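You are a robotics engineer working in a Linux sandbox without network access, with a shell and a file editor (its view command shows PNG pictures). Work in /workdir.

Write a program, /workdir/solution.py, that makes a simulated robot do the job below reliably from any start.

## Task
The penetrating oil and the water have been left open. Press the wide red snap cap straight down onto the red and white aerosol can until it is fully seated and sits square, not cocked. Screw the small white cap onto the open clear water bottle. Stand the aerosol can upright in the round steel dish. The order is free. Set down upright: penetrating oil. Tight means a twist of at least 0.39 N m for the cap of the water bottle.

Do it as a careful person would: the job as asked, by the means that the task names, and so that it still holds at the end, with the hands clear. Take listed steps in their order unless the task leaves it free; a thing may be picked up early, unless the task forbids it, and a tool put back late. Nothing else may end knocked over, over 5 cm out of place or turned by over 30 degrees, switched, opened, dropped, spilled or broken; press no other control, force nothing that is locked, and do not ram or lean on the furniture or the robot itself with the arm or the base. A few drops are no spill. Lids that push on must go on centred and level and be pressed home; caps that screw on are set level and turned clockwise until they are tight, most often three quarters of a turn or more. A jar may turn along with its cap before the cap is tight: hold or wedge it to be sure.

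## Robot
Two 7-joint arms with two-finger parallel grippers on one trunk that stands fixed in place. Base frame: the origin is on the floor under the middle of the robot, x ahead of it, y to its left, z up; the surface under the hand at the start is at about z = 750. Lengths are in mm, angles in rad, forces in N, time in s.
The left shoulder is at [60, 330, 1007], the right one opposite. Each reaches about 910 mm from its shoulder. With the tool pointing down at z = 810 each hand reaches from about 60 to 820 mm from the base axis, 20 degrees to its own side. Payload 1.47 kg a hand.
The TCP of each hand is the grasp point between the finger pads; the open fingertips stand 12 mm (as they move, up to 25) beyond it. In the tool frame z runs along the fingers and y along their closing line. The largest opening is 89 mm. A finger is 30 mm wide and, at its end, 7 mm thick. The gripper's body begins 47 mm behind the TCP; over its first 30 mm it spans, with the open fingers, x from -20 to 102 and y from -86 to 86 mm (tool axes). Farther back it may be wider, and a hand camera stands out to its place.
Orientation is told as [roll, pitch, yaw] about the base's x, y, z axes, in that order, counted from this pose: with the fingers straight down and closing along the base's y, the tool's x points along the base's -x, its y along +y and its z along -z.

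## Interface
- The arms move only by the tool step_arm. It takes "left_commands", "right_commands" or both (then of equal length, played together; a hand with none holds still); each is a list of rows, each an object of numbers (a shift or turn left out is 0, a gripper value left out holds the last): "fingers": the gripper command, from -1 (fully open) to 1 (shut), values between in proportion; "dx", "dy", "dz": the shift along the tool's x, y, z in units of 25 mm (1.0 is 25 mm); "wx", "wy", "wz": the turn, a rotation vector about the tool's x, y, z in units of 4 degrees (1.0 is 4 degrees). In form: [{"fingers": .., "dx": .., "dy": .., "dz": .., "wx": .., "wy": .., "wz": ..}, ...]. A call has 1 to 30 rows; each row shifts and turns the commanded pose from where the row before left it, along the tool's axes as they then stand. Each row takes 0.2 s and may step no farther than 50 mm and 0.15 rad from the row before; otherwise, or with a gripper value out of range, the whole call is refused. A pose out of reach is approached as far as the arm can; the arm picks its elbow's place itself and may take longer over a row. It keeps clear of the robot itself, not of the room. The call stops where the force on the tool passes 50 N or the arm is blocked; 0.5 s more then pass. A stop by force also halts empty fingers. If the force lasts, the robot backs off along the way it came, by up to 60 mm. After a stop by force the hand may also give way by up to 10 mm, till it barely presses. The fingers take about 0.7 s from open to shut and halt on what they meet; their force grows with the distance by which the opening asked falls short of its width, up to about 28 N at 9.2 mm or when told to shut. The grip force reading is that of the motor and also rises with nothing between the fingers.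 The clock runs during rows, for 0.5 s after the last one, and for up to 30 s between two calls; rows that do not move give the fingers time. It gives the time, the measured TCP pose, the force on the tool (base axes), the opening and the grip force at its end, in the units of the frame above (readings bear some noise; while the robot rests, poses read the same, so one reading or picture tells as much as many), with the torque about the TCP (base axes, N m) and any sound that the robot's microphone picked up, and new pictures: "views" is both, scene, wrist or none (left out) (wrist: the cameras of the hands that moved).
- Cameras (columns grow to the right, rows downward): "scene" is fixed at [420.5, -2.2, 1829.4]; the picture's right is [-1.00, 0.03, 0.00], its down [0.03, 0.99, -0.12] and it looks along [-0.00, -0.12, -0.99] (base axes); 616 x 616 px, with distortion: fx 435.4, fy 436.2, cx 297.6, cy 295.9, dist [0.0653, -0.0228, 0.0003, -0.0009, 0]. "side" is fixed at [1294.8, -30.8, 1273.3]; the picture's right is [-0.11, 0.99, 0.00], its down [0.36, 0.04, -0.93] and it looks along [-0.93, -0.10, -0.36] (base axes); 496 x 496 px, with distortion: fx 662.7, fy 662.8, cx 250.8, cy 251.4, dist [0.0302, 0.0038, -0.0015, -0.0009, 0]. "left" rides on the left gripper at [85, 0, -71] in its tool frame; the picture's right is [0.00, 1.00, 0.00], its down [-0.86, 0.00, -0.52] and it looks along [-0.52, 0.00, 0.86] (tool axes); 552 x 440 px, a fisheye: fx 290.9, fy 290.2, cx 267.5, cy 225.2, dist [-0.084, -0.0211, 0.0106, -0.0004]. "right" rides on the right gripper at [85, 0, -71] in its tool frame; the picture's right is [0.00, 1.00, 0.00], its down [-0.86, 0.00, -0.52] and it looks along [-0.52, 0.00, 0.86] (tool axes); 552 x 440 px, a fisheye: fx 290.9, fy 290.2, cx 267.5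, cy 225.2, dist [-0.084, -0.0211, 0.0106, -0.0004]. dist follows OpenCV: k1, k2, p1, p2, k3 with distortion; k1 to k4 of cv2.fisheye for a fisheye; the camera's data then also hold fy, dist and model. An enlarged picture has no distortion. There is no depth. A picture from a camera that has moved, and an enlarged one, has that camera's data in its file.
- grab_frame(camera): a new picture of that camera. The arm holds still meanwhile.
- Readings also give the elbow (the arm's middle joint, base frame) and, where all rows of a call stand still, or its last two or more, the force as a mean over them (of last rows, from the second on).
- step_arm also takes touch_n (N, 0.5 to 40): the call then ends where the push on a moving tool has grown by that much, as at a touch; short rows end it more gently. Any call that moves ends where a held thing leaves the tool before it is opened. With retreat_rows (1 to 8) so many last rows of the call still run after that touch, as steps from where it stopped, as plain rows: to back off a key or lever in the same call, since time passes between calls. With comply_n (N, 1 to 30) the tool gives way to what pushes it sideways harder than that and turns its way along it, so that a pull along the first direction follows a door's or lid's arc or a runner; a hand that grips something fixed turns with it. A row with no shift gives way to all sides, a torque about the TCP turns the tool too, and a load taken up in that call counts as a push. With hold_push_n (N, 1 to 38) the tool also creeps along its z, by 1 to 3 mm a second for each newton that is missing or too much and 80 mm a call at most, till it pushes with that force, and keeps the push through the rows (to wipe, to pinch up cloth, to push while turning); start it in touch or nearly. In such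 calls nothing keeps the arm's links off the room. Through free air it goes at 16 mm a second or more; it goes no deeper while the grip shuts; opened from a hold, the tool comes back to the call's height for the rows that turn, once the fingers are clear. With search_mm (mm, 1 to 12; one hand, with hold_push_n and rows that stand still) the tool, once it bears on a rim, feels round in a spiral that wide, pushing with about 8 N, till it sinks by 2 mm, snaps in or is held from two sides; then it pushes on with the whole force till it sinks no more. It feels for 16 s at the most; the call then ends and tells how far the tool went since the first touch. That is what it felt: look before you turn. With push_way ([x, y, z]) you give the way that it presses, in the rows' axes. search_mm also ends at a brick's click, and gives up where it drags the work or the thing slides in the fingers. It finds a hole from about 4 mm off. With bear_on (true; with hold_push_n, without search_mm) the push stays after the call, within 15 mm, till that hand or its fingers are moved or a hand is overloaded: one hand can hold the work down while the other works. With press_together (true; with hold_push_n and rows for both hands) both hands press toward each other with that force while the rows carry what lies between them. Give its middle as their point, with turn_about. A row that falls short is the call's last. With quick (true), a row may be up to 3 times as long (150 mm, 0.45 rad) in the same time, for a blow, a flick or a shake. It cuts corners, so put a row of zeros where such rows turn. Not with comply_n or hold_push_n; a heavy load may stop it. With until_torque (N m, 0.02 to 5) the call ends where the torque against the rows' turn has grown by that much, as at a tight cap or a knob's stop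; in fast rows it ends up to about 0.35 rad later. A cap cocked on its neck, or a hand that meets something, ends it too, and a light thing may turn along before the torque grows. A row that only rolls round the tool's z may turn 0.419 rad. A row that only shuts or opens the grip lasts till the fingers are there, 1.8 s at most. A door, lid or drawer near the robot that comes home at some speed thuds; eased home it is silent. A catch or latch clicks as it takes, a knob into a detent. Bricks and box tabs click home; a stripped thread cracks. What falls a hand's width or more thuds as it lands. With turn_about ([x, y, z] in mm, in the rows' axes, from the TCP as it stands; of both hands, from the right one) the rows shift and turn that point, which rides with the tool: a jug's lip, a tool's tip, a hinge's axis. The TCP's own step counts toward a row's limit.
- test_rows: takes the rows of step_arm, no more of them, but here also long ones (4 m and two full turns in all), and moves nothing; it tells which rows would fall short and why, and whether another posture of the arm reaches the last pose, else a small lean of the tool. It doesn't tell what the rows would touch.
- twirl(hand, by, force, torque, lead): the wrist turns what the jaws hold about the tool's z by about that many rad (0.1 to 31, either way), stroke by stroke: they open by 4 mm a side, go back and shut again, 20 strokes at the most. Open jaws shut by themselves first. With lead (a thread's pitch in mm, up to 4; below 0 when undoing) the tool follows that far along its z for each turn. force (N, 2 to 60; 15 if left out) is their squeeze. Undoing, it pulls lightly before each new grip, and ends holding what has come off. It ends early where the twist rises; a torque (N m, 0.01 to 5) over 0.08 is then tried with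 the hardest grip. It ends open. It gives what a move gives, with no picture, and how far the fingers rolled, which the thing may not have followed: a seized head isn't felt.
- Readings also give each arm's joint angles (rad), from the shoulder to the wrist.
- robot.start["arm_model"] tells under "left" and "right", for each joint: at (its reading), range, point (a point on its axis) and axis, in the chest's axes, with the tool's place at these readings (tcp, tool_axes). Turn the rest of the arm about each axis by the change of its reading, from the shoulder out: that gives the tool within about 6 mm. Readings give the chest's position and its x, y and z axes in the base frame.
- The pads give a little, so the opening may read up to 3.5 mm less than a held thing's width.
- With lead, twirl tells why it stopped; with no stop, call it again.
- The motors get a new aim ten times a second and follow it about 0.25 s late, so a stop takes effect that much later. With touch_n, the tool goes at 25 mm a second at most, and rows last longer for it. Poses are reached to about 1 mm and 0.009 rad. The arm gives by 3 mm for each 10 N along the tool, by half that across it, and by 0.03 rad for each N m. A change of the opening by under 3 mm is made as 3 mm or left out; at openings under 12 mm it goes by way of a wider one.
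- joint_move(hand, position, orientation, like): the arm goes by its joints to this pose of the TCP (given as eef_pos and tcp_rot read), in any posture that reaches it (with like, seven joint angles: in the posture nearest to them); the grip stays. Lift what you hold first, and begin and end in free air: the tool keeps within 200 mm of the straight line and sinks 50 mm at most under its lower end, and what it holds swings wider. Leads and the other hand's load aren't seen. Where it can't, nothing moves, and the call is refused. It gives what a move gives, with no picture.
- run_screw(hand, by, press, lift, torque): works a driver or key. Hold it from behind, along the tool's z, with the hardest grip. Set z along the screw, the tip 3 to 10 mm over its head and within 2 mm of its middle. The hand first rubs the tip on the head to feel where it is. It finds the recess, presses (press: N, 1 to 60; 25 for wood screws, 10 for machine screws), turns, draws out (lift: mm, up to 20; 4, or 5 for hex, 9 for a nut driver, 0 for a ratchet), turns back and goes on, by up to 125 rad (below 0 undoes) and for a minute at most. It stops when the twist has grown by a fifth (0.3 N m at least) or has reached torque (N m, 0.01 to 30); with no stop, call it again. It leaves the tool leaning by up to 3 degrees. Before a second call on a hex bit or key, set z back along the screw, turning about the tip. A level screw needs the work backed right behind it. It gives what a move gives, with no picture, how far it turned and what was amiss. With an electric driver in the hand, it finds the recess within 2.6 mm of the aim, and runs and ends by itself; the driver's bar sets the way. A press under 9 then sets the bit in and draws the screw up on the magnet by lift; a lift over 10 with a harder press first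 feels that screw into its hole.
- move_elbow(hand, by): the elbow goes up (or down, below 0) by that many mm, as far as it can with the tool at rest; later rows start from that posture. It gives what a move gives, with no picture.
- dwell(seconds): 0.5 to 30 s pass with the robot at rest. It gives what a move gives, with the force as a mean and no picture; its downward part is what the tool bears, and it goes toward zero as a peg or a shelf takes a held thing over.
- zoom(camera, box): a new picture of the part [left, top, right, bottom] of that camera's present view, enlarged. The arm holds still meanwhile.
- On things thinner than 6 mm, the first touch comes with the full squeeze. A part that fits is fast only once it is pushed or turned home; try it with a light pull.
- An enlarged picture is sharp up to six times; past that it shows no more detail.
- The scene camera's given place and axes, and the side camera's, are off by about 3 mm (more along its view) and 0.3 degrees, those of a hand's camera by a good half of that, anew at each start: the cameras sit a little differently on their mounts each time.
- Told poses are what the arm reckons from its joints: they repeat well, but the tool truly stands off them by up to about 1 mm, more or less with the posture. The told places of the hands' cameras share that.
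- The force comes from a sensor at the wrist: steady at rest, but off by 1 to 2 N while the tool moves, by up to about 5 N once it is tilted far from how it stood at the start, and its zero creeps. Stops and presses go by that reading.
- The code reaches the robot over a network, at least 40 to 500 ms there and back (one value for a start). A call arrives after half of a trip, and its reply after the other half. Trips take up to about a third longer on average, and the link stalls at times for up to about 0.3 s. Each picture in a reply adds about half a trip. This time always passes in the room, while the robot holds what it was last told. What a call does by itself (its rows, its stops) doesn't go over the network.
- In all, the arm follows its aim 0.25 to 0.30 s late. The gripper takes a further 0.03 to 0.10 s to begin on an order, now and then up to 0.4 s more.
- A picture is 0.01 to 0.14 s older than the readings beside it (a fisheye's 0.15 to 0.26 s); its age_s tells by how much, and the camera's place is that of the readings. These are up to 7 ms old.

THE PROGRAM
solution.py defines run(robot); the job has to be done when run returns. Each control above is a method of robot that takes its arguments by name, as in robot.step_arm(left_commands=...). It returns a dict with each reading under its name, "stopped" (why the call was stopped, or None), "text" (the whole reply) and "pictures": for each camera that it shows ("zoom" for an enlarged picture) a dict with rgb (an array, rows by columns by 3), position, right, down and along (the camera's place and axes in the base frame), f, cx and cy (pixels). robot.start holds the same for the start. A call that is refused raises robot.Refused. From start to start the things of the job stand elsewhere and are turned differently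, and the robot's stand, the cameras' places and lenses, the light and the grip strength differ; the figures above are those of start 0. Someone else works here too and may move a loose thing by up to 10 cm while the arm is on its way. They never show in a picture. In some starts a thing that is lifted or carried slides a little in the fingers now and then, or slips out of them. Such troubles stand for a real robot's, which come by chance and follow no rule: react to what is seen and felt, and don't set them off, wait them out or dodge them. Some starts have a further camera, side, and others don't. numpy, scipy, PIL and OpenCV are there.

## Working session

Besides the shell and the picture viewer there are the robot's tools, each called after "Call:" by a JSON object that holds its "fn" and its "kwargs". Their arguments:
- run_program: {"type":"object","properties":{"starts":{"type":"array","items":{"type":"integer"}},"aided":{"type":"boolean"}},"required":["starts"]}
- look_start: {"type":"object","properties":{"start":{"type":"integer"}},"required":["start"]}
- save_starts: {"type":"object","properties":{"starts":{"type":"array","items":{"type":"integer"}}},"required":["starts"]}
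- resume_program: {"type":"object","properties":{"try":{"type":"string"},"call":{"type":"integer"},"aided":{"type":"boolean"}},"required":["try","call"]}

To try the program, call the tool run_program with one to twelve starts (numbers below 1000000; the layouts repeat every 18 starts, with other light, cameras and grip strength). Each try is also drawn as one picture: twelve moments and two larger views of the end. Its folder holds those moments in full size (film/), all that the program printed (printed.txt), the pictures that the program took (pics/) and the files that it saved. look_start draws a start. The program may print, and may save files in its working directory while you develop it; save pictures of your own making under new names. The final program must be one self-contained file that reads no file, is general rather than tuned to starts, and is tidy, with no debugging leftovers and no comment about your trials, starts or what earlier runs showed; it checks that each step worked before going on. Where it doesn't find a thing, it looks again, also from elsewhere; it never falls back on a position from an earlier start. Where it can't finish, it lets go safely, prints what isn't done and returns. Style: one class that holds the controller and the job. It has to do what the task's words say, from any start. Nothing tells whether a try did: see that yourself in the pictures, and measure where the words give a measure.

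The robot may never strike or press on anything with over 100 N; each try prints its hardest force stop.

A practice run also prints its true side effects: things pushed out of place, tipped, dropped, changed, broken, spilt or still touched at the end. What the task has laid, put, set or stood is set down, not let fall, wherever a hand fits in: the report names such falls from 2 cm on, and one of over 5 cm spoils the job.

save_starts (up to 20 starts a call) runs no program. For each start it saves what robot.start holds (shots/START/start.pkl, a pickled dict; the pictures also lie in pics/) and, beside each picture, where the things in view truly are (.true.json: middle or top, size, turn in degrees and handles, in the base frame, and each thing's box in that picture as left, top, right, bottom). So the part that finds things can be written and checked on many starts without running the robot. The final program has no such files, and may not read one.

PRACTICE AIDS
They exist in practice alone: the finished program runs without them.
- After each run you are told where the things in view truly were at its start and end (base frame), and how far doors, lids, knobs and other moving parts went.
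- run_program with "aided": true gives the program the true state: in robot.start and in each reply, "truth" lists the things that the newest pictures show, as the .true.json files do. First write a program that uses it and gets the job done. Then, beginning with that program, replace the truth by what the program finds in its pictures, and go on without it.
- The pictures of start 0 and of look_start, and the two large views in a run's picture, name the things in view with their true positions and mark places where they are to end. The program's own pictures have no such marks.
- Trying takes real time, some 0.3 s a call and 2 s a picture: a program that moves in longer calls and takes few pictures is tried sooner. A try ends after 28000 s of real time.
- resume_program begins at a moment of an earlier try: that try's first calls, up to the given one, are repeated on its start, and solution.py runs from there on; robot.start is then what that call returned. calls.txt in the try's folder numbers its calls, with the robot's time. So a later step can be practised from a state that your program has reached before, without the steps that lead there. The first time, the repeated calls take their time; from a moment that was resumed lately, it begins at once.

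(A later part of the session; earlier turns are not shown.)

View /tmp/m_scene0.png

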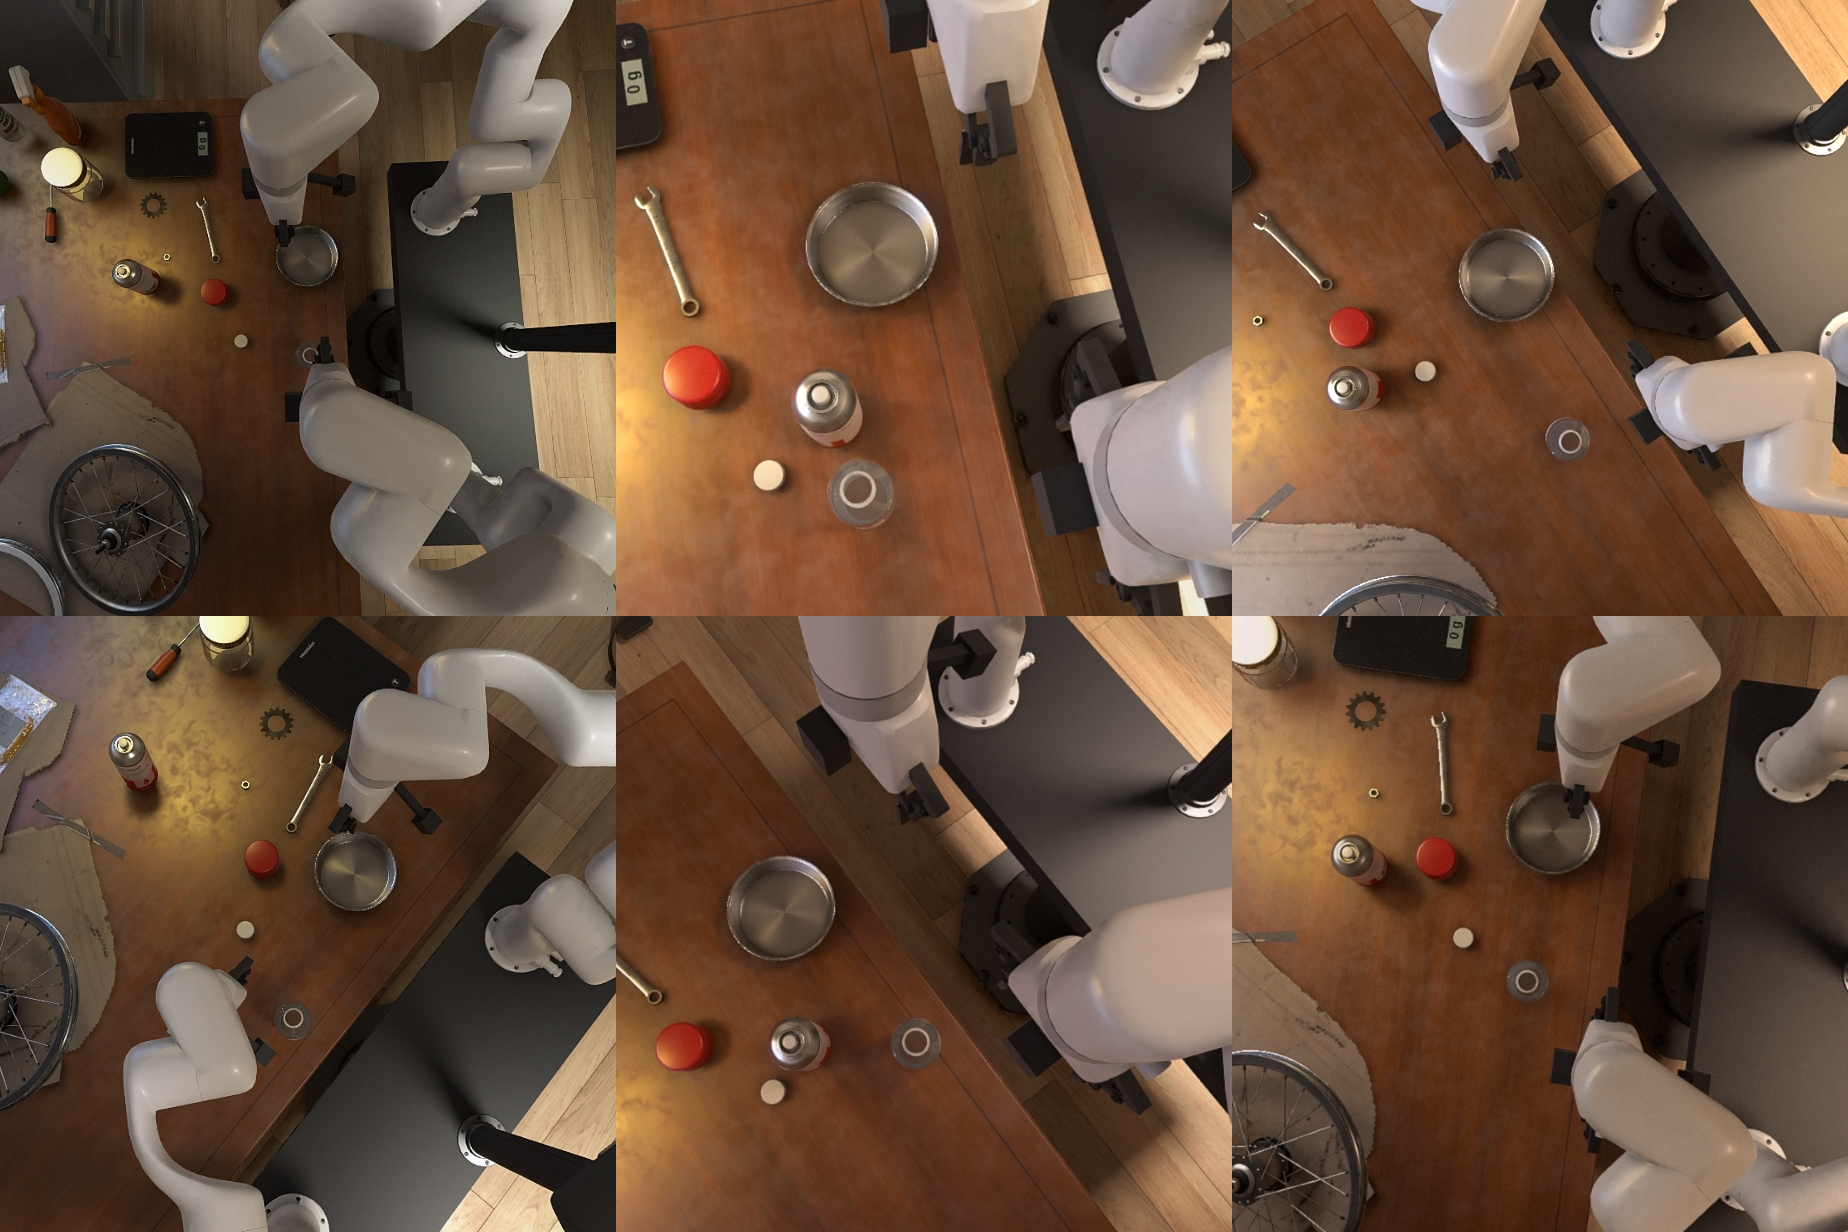

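View /tmp/m_scene1.png

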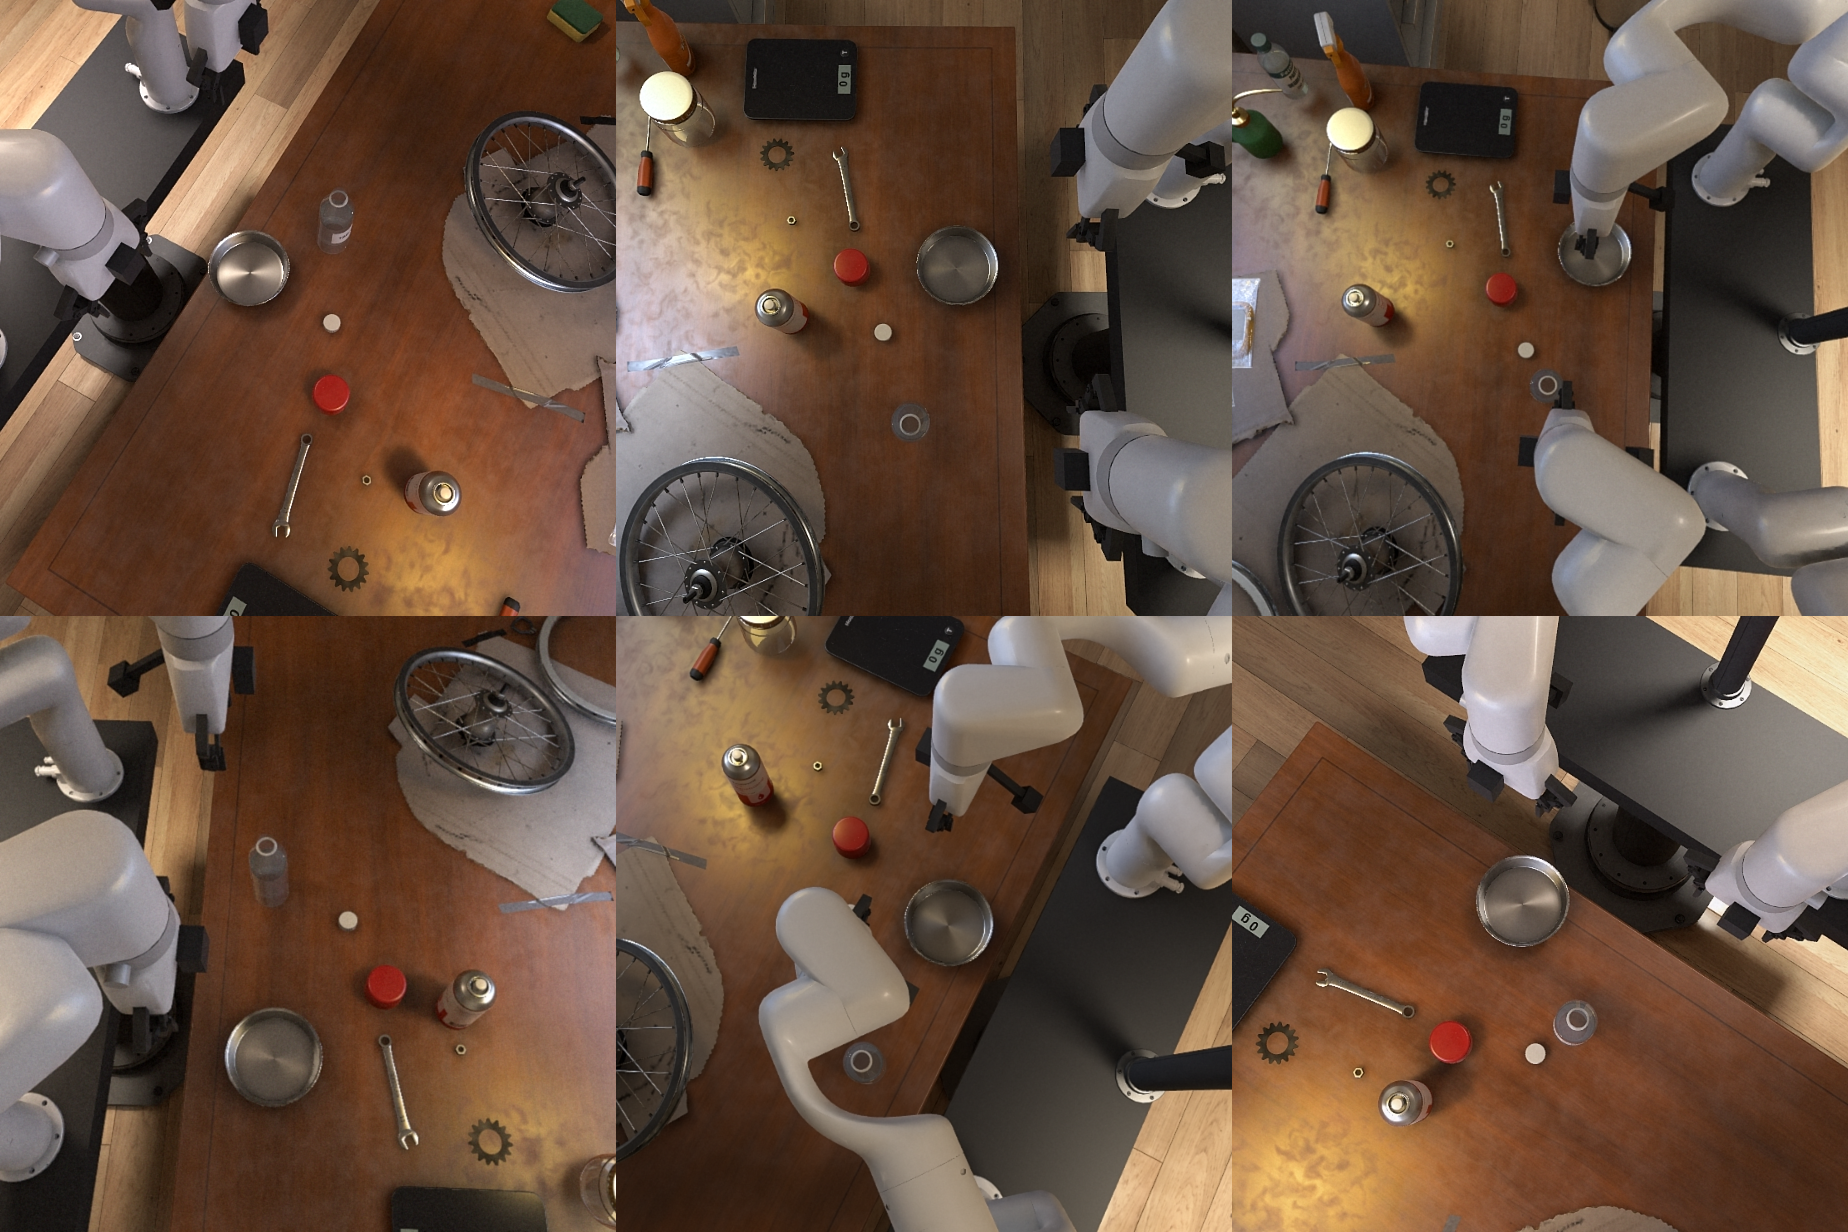

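View /tmp/m_scene2.png

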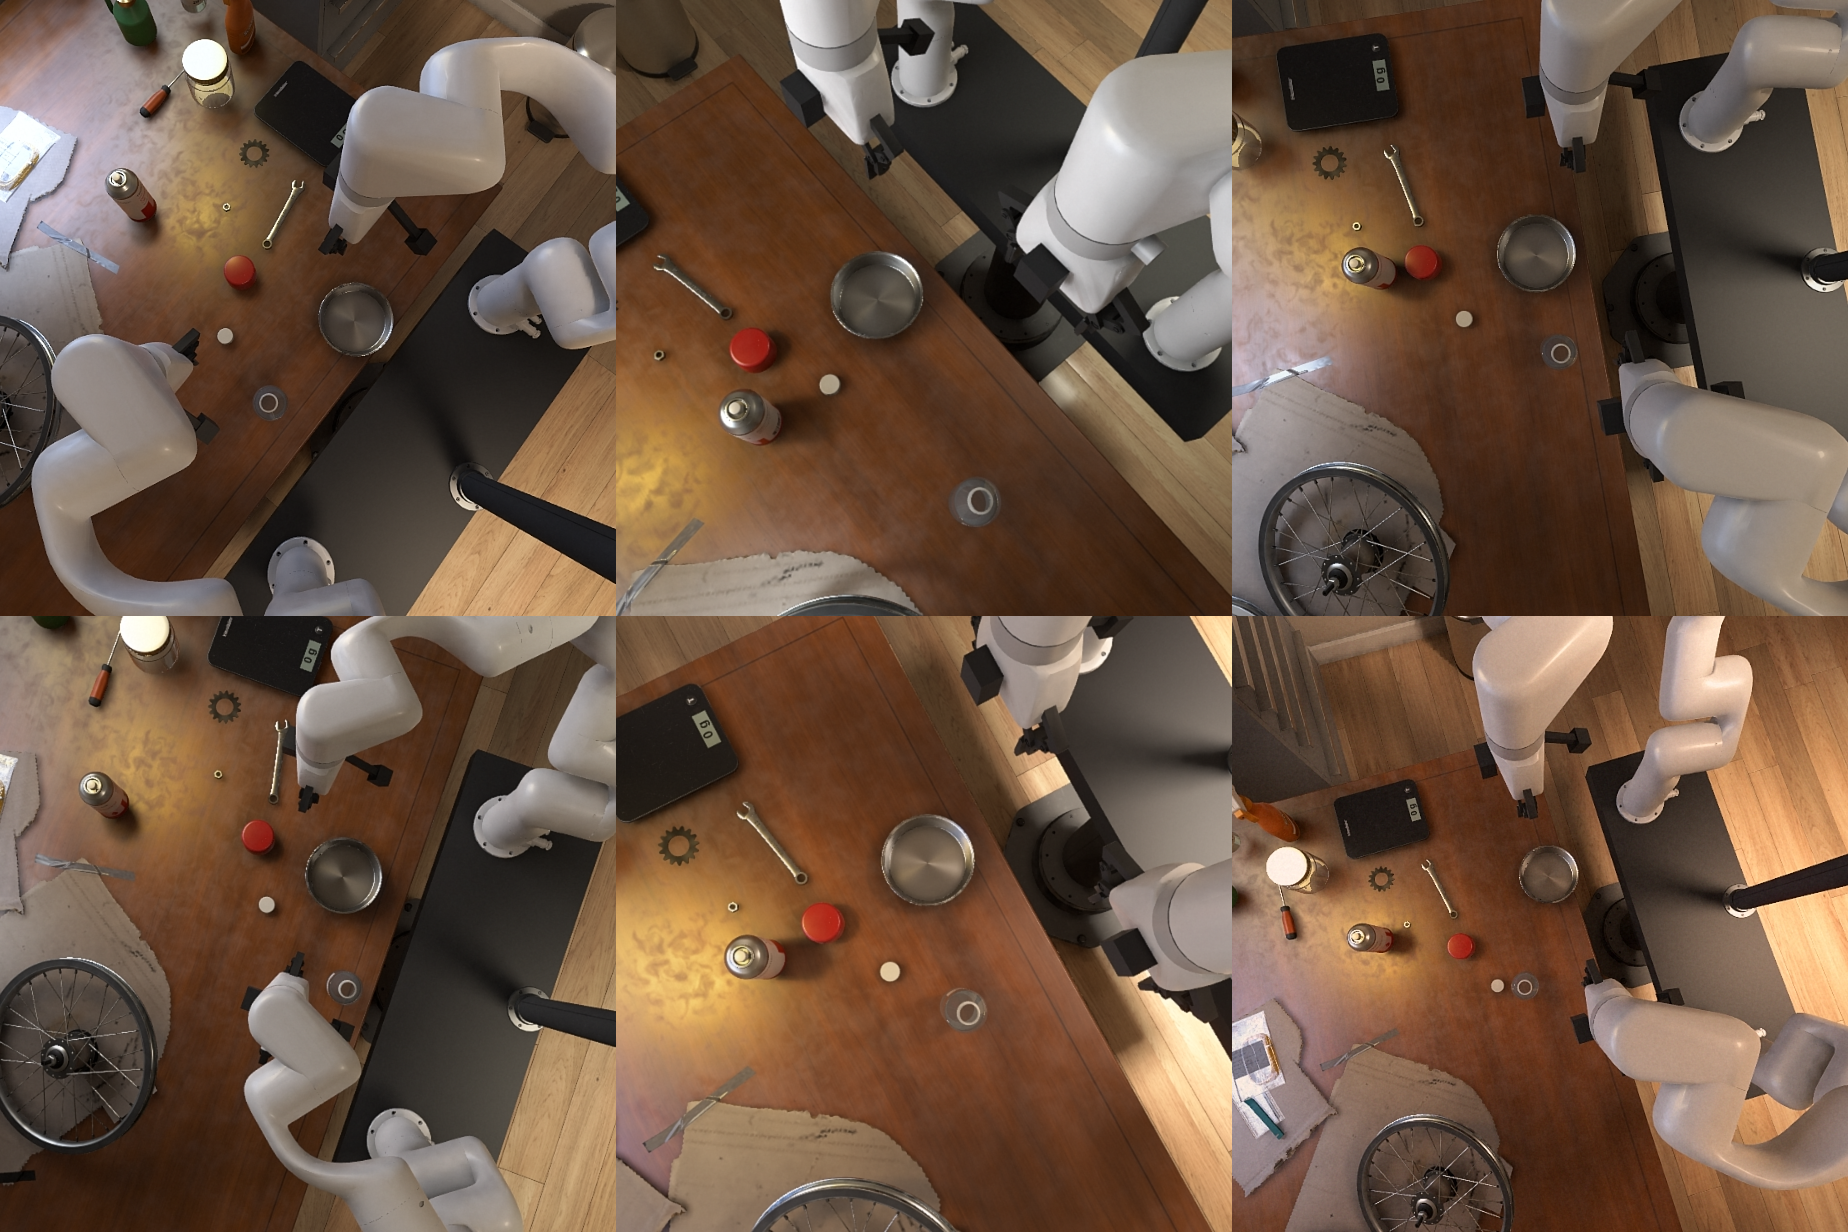

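```bash
cd /workdir; python3 -c "
from PIL import Image
for cam in ['right','side','left']:
    W=Image.new('RGB',(552*3,496*3))
    for j in range(9):
        im=Image.open(f'/workdir/shots/{j+1}/pics/000_{cam}.png'); W.paste(im,((j%3)*552,(j//3)*496))
    W.save(f'/tmp/m_{cam}.png')
import pickle
for i in range(18):
    s=pickle.load(open(f'shots/{i}/start.pkl','rb'))
    p=s['pictures']
    print(i,p['scene']['f'],p['scene']['dist'],p['left']['f'],p['left']['dist'],p['right']['f'],p['right']['cx'],p['right']['cy'], p['right']['position']-s['right_eef_pos'], p['right']['along'],s['left_tcp_rot'],s['right_tcp_rot'])
"
```

```text
0 435.4 [ 0.0653 -0.0228  0.0003 -0.0009  0.    ] 290.9 [-0.084  -0.0211  0.0106 -0.0004] 290.9 267.5 225.2 [-84.5  -0.5  71. ] [ 5.162e-01 -8.000e-04 -8.565e-01] [-0.002, 0.0, 0.0] [-0.002, 0.002, 0.001]
1 839.7 [ 0.0653 -0.0228  0.0003 -0.0009  0.    ] 290.9 [-0.084  -0.0211  0.0106 -0.0004] 290.9 267.5 225.2 [-84.4  -0.6  71. ] [ 5.169e-01 -8.000e-04 -8.560e-01] [0.002, -0.002, 0.0] [0.0, 0.0, 0.0]
2 839.7 [ 0.0653 -0.0228  0.0003 -0.0009  0.    ] 290.9 [-0.084  -0.0211  0.0106 -0.0004] 290.9 267.5 225.2 [-85.7   0.7  71.1] [ 0.5161  0.0009 -0.8566] [0.002, -0.002, 0.0] [0.0, 0.002, 0.0]
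3 803.7 [ 0.0653 -0.0228  0.0003 -0.0009  0.    ] 290.9 [-0.084  -0.0211  0.0106 -0.0004] 290.9 267.5 225.2 [-86.    0.6  70.7] [ 5.181e-01  3.000e-04 -8.552e-01] [0.0, 0.0, 0.0] [0.0, 0.0, 0.0]
4 699.6 [ 0.0653 -0.0228  0.0003 -0.0009  0.    ] 290.9 [-0.084  -0.0211  0.0106 -0.0004] 290.9 267.5 225.2 [-85.3   0.9  70.5] [ 5.169e-01 -2.000e-04 -8.560e-01] [0.0, 0.0, 0.0] [0.0, 0.0, 0.0]
5 839.7 [ 0.0653 -0.0228  0.0003 -0.0009  0.    ] 290.9 [-0.084  -0.0211  0.0106 -0.0004] 290.9 267.5 225.2 [-84.7   0.9  70.7] [ 0.5165 -0.0013 -0.8562] [0.002, 0.002, 0.0] [0.0, 0.0, -0.003]
6 584.7 [ 0.0653 -0.0228  0.0003 -0.0009  0.    ] 290.9 [-0.084  -0.0211  0.0106 -0.0004] 290.9 267.5 225.2 [-84.5  -0.3  70.7] [ 5.167e-01  4.000e-04 -8.562e-01] [-0.002, 0.0, 0.0] [0.0, 0.0, 0.0]
7 535.4 [ 0.0653 -0.0228  0.0003 -0.0009  0.    ] 290.9 [-0.084  -0.0211  0.0106 -0.0004] 290.9 267.5 225.2 [-84.1   0.2  70.7] [ 5.175e-01  8.000e-04 -8.557e-01] [0.0, 0.0, 0.0] [0.0, 0.0, 0.0]
8 515.3 [ 0.0653 -0.0228  0.0003 -0.0009  0.    ] 290.9 [-0.084  -0.0211  0.0106 -0.0004] 290.9 267.5 225.2 [-85.6  -0.7  70.7] [ 0.5184 -0.0017 -0.8551] [0.0, 0.002, 0.0] [0.0, 0.0, -0.002]
9 614.1 [ 0.0653 -0.0228  0.0003 -0.0009  0.    ] 290.9 [-0.084  -0.0211  0.0106 -0.0004] 290.9 267.5 225.2 [-84.7   0.9  70.9] [ 0.5191  0.     -0.8547] [-0.002, -0.002, -0.001] [0.002, 0.0, 0.0]
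10 834.4 [ 0.0653 -0.0228  0.0003 -0.0009  0.    ] 290.9 [-0.084  -0.0211  0.0106 -0.0004] 290.9 267.5 225.2 [-84.3  -0.1  70.8] [ 5.170e-01 -5.000e-04 -8.559e-01] [0.0, 0.0, 0.0] [-0.002, 0.002, -0.002]
11 839.7 [ 0.0653 -0.0228  0.0003 -0.0009  0.    ] 290.9 [-0.084  -0.0211  0.0106 -0.0004] 290.9 267.5 225.2 [-86.1   0.2  70.5] [ 0.5199  0.0017 -0.8542] [0.0, 0.0, 0.0] [0.002, -0.002, -0.002]
12 525.0 [ 0.0653 -0.0228  0.0003 -0.0009  0.    ] 290.9 [-0.084  -0.0211  0.0106 -0.0004] 290.9 267.5 225.2 [-84.3   0.5  70.6] [ 5.171e-01 -2.000e-04 -8.560e-01] [0.0, -0.002, 0.0] [0.0, 0.0, -0.002]
13 620.0 [ 0.0653 -0.0228  0.0003 -0.0009  0.    ] 290.9 [-0.084  -0.0211  0.0106 -0.0004] 290.9 267.5 225.2 [-86.1   0.8  70.9] [ 5.168e-01 -7.000e-04 -8.561e-01] [0.0, -0.002, -0.002] [0.0, 0.0, 0.0]
14 527.3 [ 0.0653 -0.0228  0.0003 -0.0009  0.    ] 290.9 [-0.084  -0.0211  0.0106 -0.0004] 290.9 267.5 225.2 [-85.8  -0.6  70.6] [ 0.5187  0.0013 -0.855 ] [-0.002, -0.002, 0.0] [-0.002, -0.002, 0.007]
15 746.0 [ 0.0653 -0.0228  0.0003 -0.0009  0.    ] 290.9 [-0.084  -0.0211  0.0106 -0.0004] 290.9 267.5 225.2 [-86.1  -0.2  70.8] [ 0.5172  0.0012 -0.8559] [0.0, 0.0, 0.0] [0.0, -0.002, 0.0]
16 611.0 [ 0.0653 -0.0228  0.0003 -0.0009  0.    ] 290.9 [-0.084  -0.0211  0.0106 -0.0004] 290.9 267.5 225.2 [-86.1  -0.2  70.7] [ 0.5189 -0.0012 -0.8548] [0.0, 0.0, 0.0] [0.0, 0.0, -0.002]
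17 415.8 [ 0.0653 -0.0228  0.0003 -0.0009  0.    ] 290.9 [-0.084  -0.0211  0.0106 -0.0004] 290.9 267.5 225.2 [-84.4  -0.4  71.1] [ 0.5175  0.     -0.8556] [0.0, 0.0, 0.0] [-0.002, 0.0, 0.0]
```

View /tmp/m_right.png

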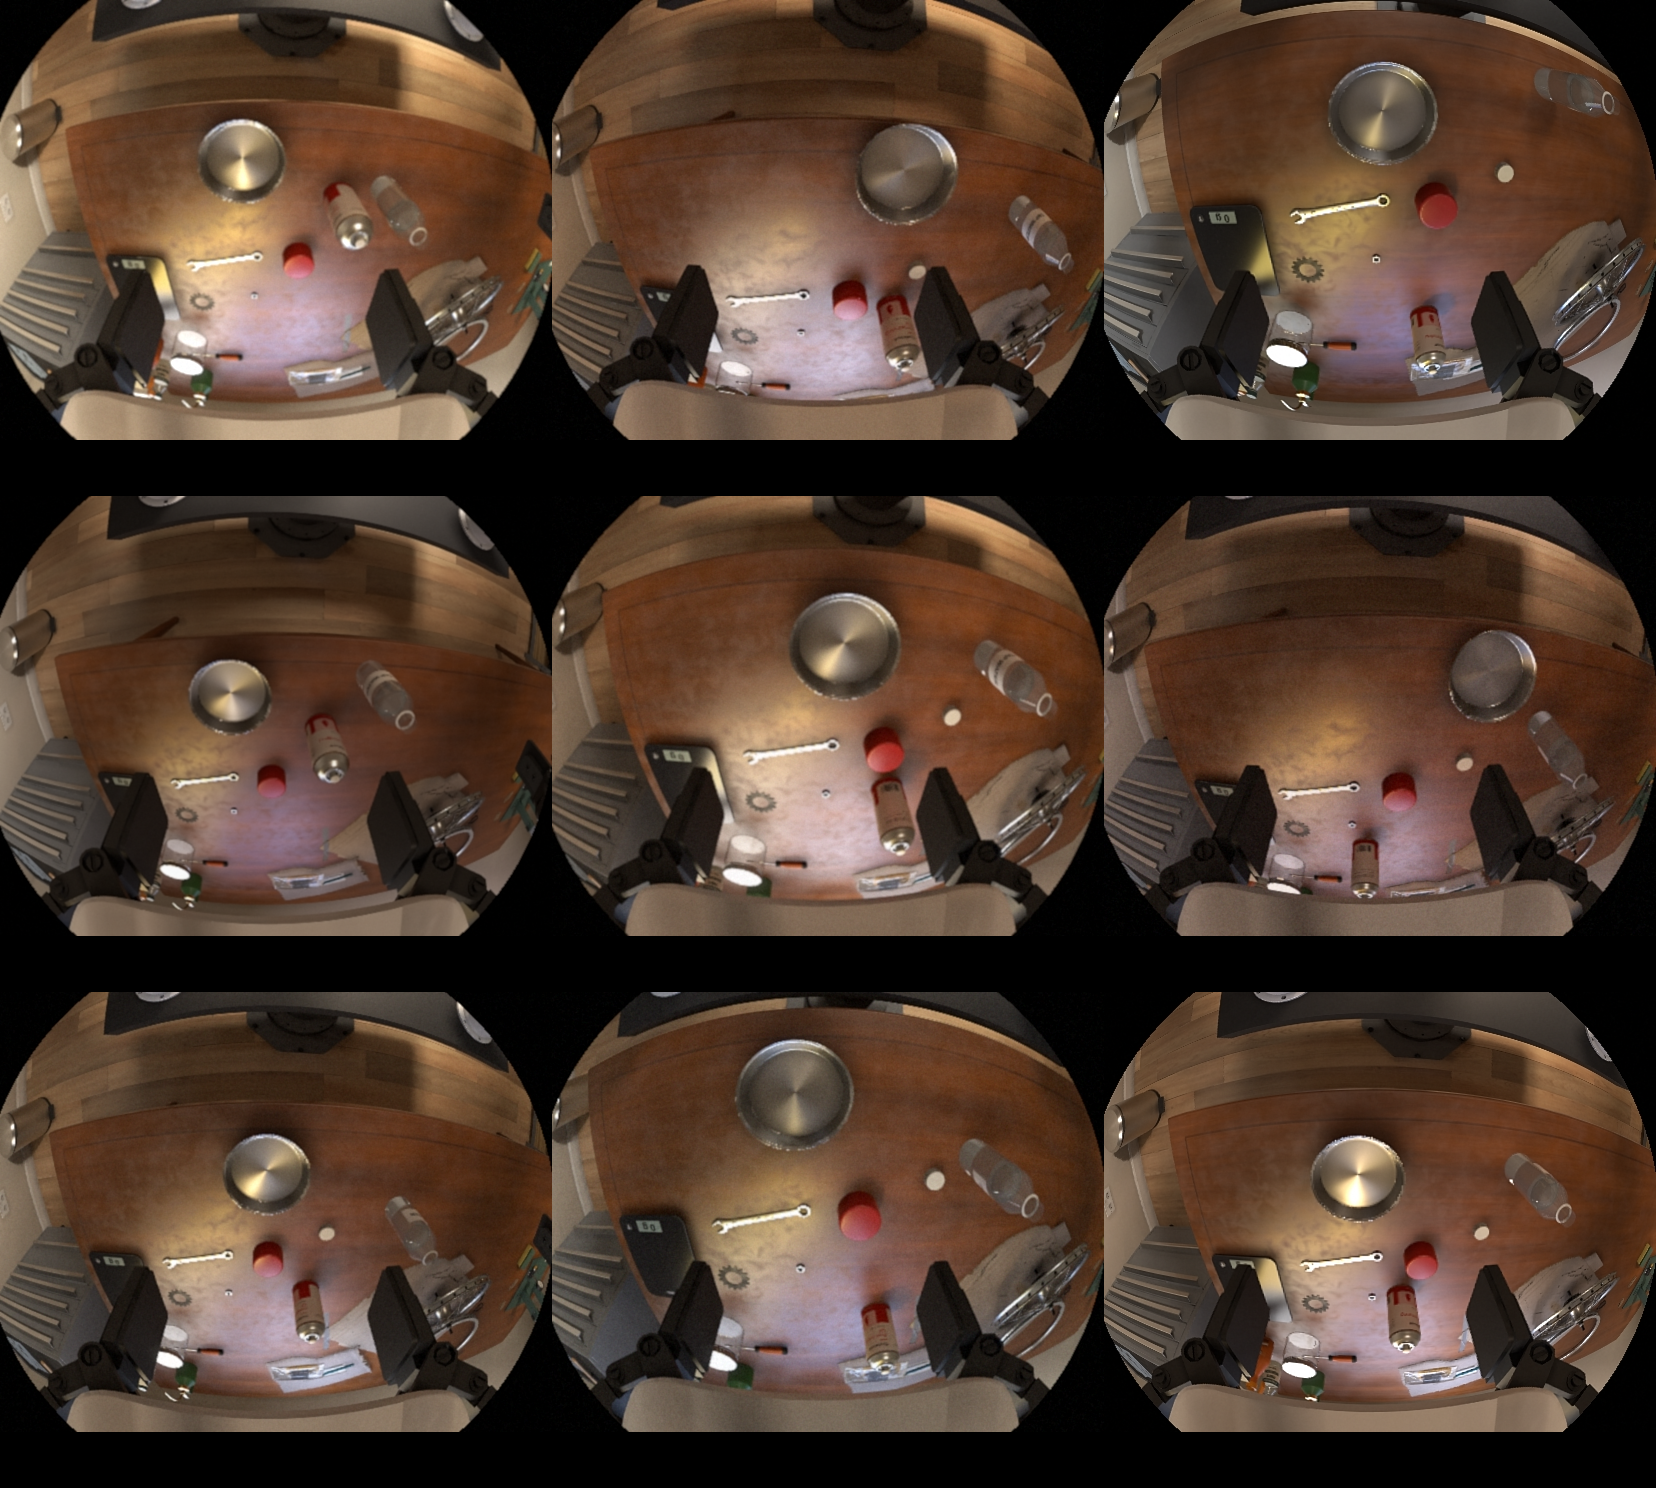

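View /tmp/m_side.png

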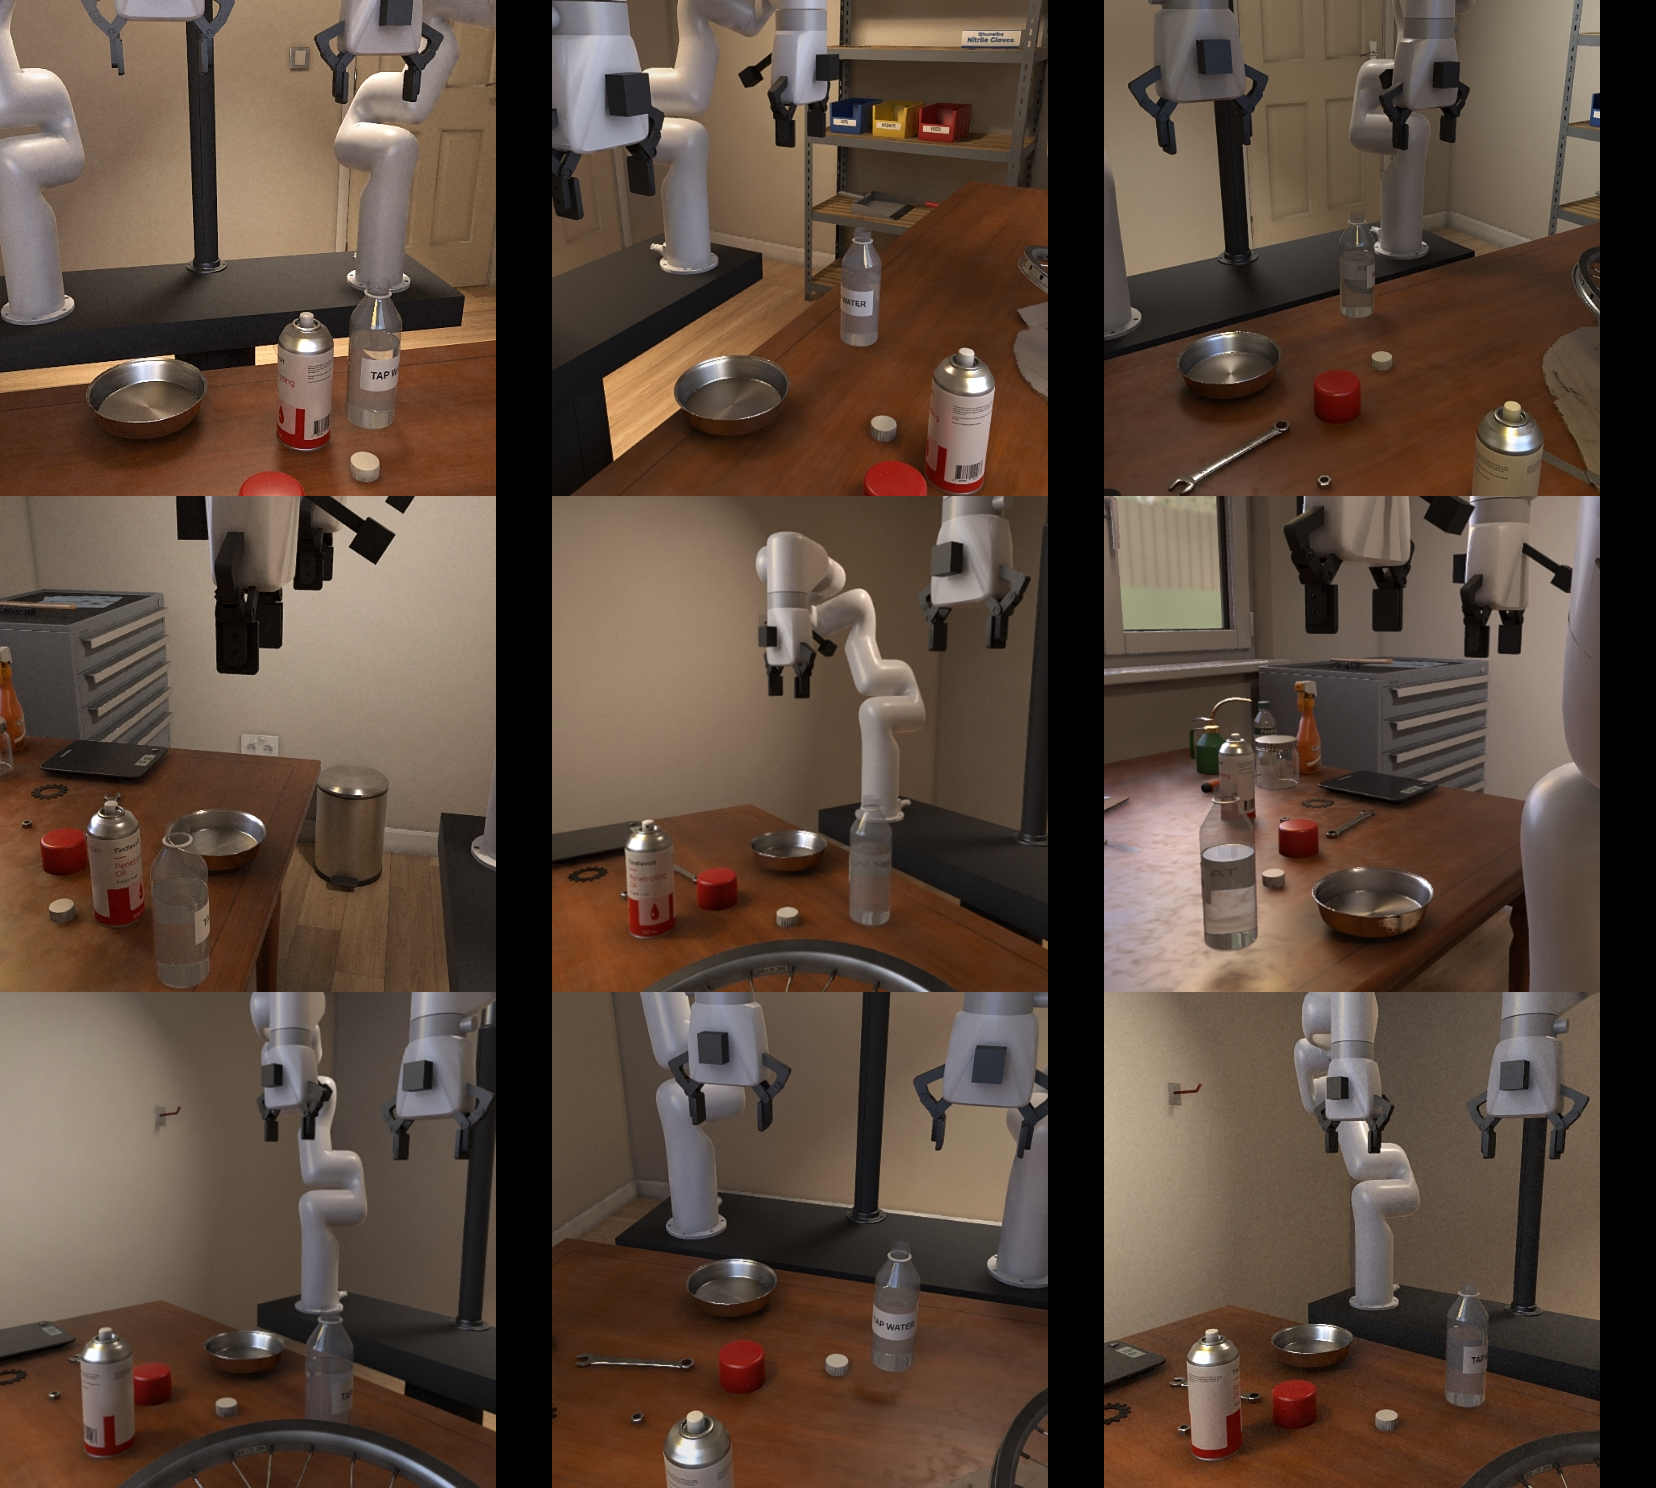

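```bash
cd /workdir; cat > solution.py <<'EOF'
import numpy as np, pickle, time, os, sys
def proj(p, X):
    d=np.asarray(X,float)-p['position']
    x,y,z=d@p['right'],d@p['down'],d@p['along']
    a,b=x/z,y/z; r2=a*a+b*b; k=p['dist']
    s=1+k[0]*r2+k[1]*r2*r2
    return np.array([p['f']*a*s+p['cx'],p['fy']*b*s+p['cy']]), z
def run(robot):
    s=robot.start
    print(os.getcwd(), os.listdir('.'), os.path.exists('/workdir/shots'), sys.version)
    print(s['truth'])
    print([m for m in dir(robot) if not m.startswith('_')])
    T={t['name']:t for t in s['truth']}
    out={}
    for cam in ('side','scene'):
        p=s['pictures'][cam]
        for n,t in T.items():
            if 'centre' not in t or 'size' not in t or n in('spanner','axle nut','spoke nipple'): continue
            uv,z=proj(p,t['centre'])
            h=max(max(t['size'])*0.65*p['f']/z,20)
            box=[float(uv[0]-h),float(uv[1]-h),float(uv[0]+h),float(uv[1]+h)]
            try:
                r=robot.zoom(camera=cam,box=box)
                print(cam,n,box,{k:(v if k!='rgb' else v.shape) for k,v in r['pictures']['zoom'].items()})
                out[cam,n]=r
            except robot.Refused as e: print('refused',cam,n,box,e)
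    print(r.keys(), r['text'])
    r=robot.test_rows(right_commands=[{'dx':-20.0},{'dx':5.0,'dz':8.0}])
    print(r)
    r=robot.step_arm(right_commands=[{'dx':-1.0}]*3)
    print(r)
    r=robot.zoom(camera='right',box=[200,100,400,300])
    print({k:(v if k!='rgb' else v.shape) for k,v in r['pictures']['zoom'].items()})
    r=robot.grab_frame(camera='right')
    print(r.keys())
    pickle.dump(out,open('zooms.pkl','wb'))
EOF
```

```text
(no output)
```

Call:
{"fn": "run_program", "kwargs": {"starts": [5], "aided": true}}

```text
start 5: the program ran to its end; ended at 6 s after 14 calls; force stops 0; side effects: none; picture: runs/002_start5/film.png
truly, at the start (base frame, mm): penetrating oil can middle [732.0, -64.0, 831.0], turned 156.0 degrees; bottle of water middle [448.0, 85.0, 844.0], turned -24.0 degrees; nipple dish top [441.0, -163.0, 764.0], turned 27.0 degrees; steel parts dish middle [441.0, -163.0, 771.0], turned 27.0 degrees; lid middle [620.0, -90.0, 773.0], turned -90.0 degrees; spanner middle [635.0, -250.0, 754.0], turned -78.0 degrees; cap of the water bottle middle [560.0, 30.0, 758.0], turned -90.0 degrees
truly, at the end (base frame, mm): penetrating oil can middle [732.0, -64.0, 831.0], turned 156.0 degrees; bottle of water middle [448.0, 85.0, 844.0], turned -24.0 degrees; nipple dish top [441.0, -163.0, 764.0], turned 27.0 degrees; steel parts dish middle [441.0, -163.0, 771.0], turned 27.0 degrees; lid middle [620.0, -90.0, 773.0], turned -90.0 degrees; spanner middle [635.0, -250.0, 754.0], turned -78.0 degrees; cap of the water bottle middle [560.0, 30.0, 758.0], turned -90.0 degrees; axle nut middle [740.0, -185.0, 754.0], turned -90.0 degrees
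ow: [110.0, -379.1, 1296.1]\nright joints allow a turn about the tool's z of: [5.76, -1.047]\nchest position: [-0.1, 0.0, 1007.0]\nchest axes: [[1.0, 0.0, 0.0001], [0.0, 1.0, 0.0], [-0.0001, 0.0, 1.0]]", 'clock': 5.3, 'left_eef_pos': [355.6, 164.1, 1159.7], 'left_tcp_rot': [0.002, 0.002, 0.002], 'left_ft_force': [-0.1, -0.1, 0.2], 'left_moment': [0.0, -0.02, 0.0], 'left_width': 88.7, 'left_finger_force': 0.0, 'left_joint angles': [1.084, -0.463, -0.398, 1.883, -0.176, 1.691, -2.436], 'left_elbow': [37.2, 416.9, 1291.0], 'right_eef_pos': [494.4, -197.8, 1082.1], 'right_tcp_rot': [0.0, 0.0, -0.002], 'right_ft_force': [-0.4, -0.2, -0.4], 'right_moment': [0.03, -0.05, -0.01], 'right_width': 88.7, 'right_finger_force': 0.1, 'right_joint angles': [1.6, -0.244, -1.159, 1.798, -0.225, 1.447, -2.658], 'right_elbow': [110.0, -379.1, 1296.1], "right joints allow a turn about the tool's z of": [5.76, -1.047], 'chest position': [-0.1, 0.0, 1007.0], 'chest axes': [[1.0, 0.0, 0.0001], [0.0, 1.0, 0.0], [-0.0001, 0.0, 1.0]], 'truth': [{'name': 'penetrating oil can', 'centre': [732.0, -64.0, 831.0], 'size': [66.0, 66.0, 162.0], 'yaw': 156.0, 'tilt': 0, 'foot_top_z': [750.0, 911.0]}, {'name': 'bottle of water', 'centre': [448.0, 85.0, 844.0], 'size': [62.0, 62.0, 188.0], 'yaw': -24.0, 'tilt': 0, 'foot_top_z': [750.0, 938.0]}, {'name': 'nipple dish', 'top': [441.0, -163.0, 764.0], 'size': [94.0, 94.0], 'yaw': 27.0}, {'name': 'steel parts dish', 'centre': [441.0, -163.0, 771.0], 'size': [150.0, 146.0, 42.0], 'yaw': 27.0, 'tilt': 0, 'foot_top_z': [750.0, 792.0]}, {'name': 'lid', 'centre': [620.0, -90.0, 773.0], 'size': [66.0, 66.0, 46.0], 'yaw': -90.0, 'tilt': 0, 'foot_top_z': [750.0, 795.0]}, {'name': 'spanner', 'centre': [635.0, -250.0, 754.0], 'size': [174.0, 30.0, 9.0], 'yaw': -78.0, 'tilt':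 1, 'foot_top_z': [748.0, 759.0], 'handles': [[634.0, -251.0, 754.0]]}, {'name': 'cap of the water bottle', 'centre': [560.0, 30.0, 758.0], 'size': [32.0, 32.0, 16.0], 'yaw': -90.0, 'tilt': 0, 'foot_top_z': [750.0, 766.0]}, {'name': 'axle nut', 'centre': [740.0, -185.0, 754.0], 'size': [15.0, 17.0, 9.0], 'yaw': -90.0, 'tilt': 0, 'foot_top_z': [750.0, 759.0]}], 'pictures': {}}
{'position': array([ 409.5, -197.3, 1152.5]), 'right': array([3.5e-03, 1.0e+00, 4.0e-04]), 'down': array([ 0.8559, -0.0032,  0.5173]), 'along': array([ 0.5173, -0.0015, -0.8559]), 'f': 673.8, 'cx': 176.3, 'cy': 354.0, 'age_s': 0.175, 'rgb': (552, 552, 3)}
dict_keys(['stopped', 'text', 'taken', 'truth', 'pictures'])
```

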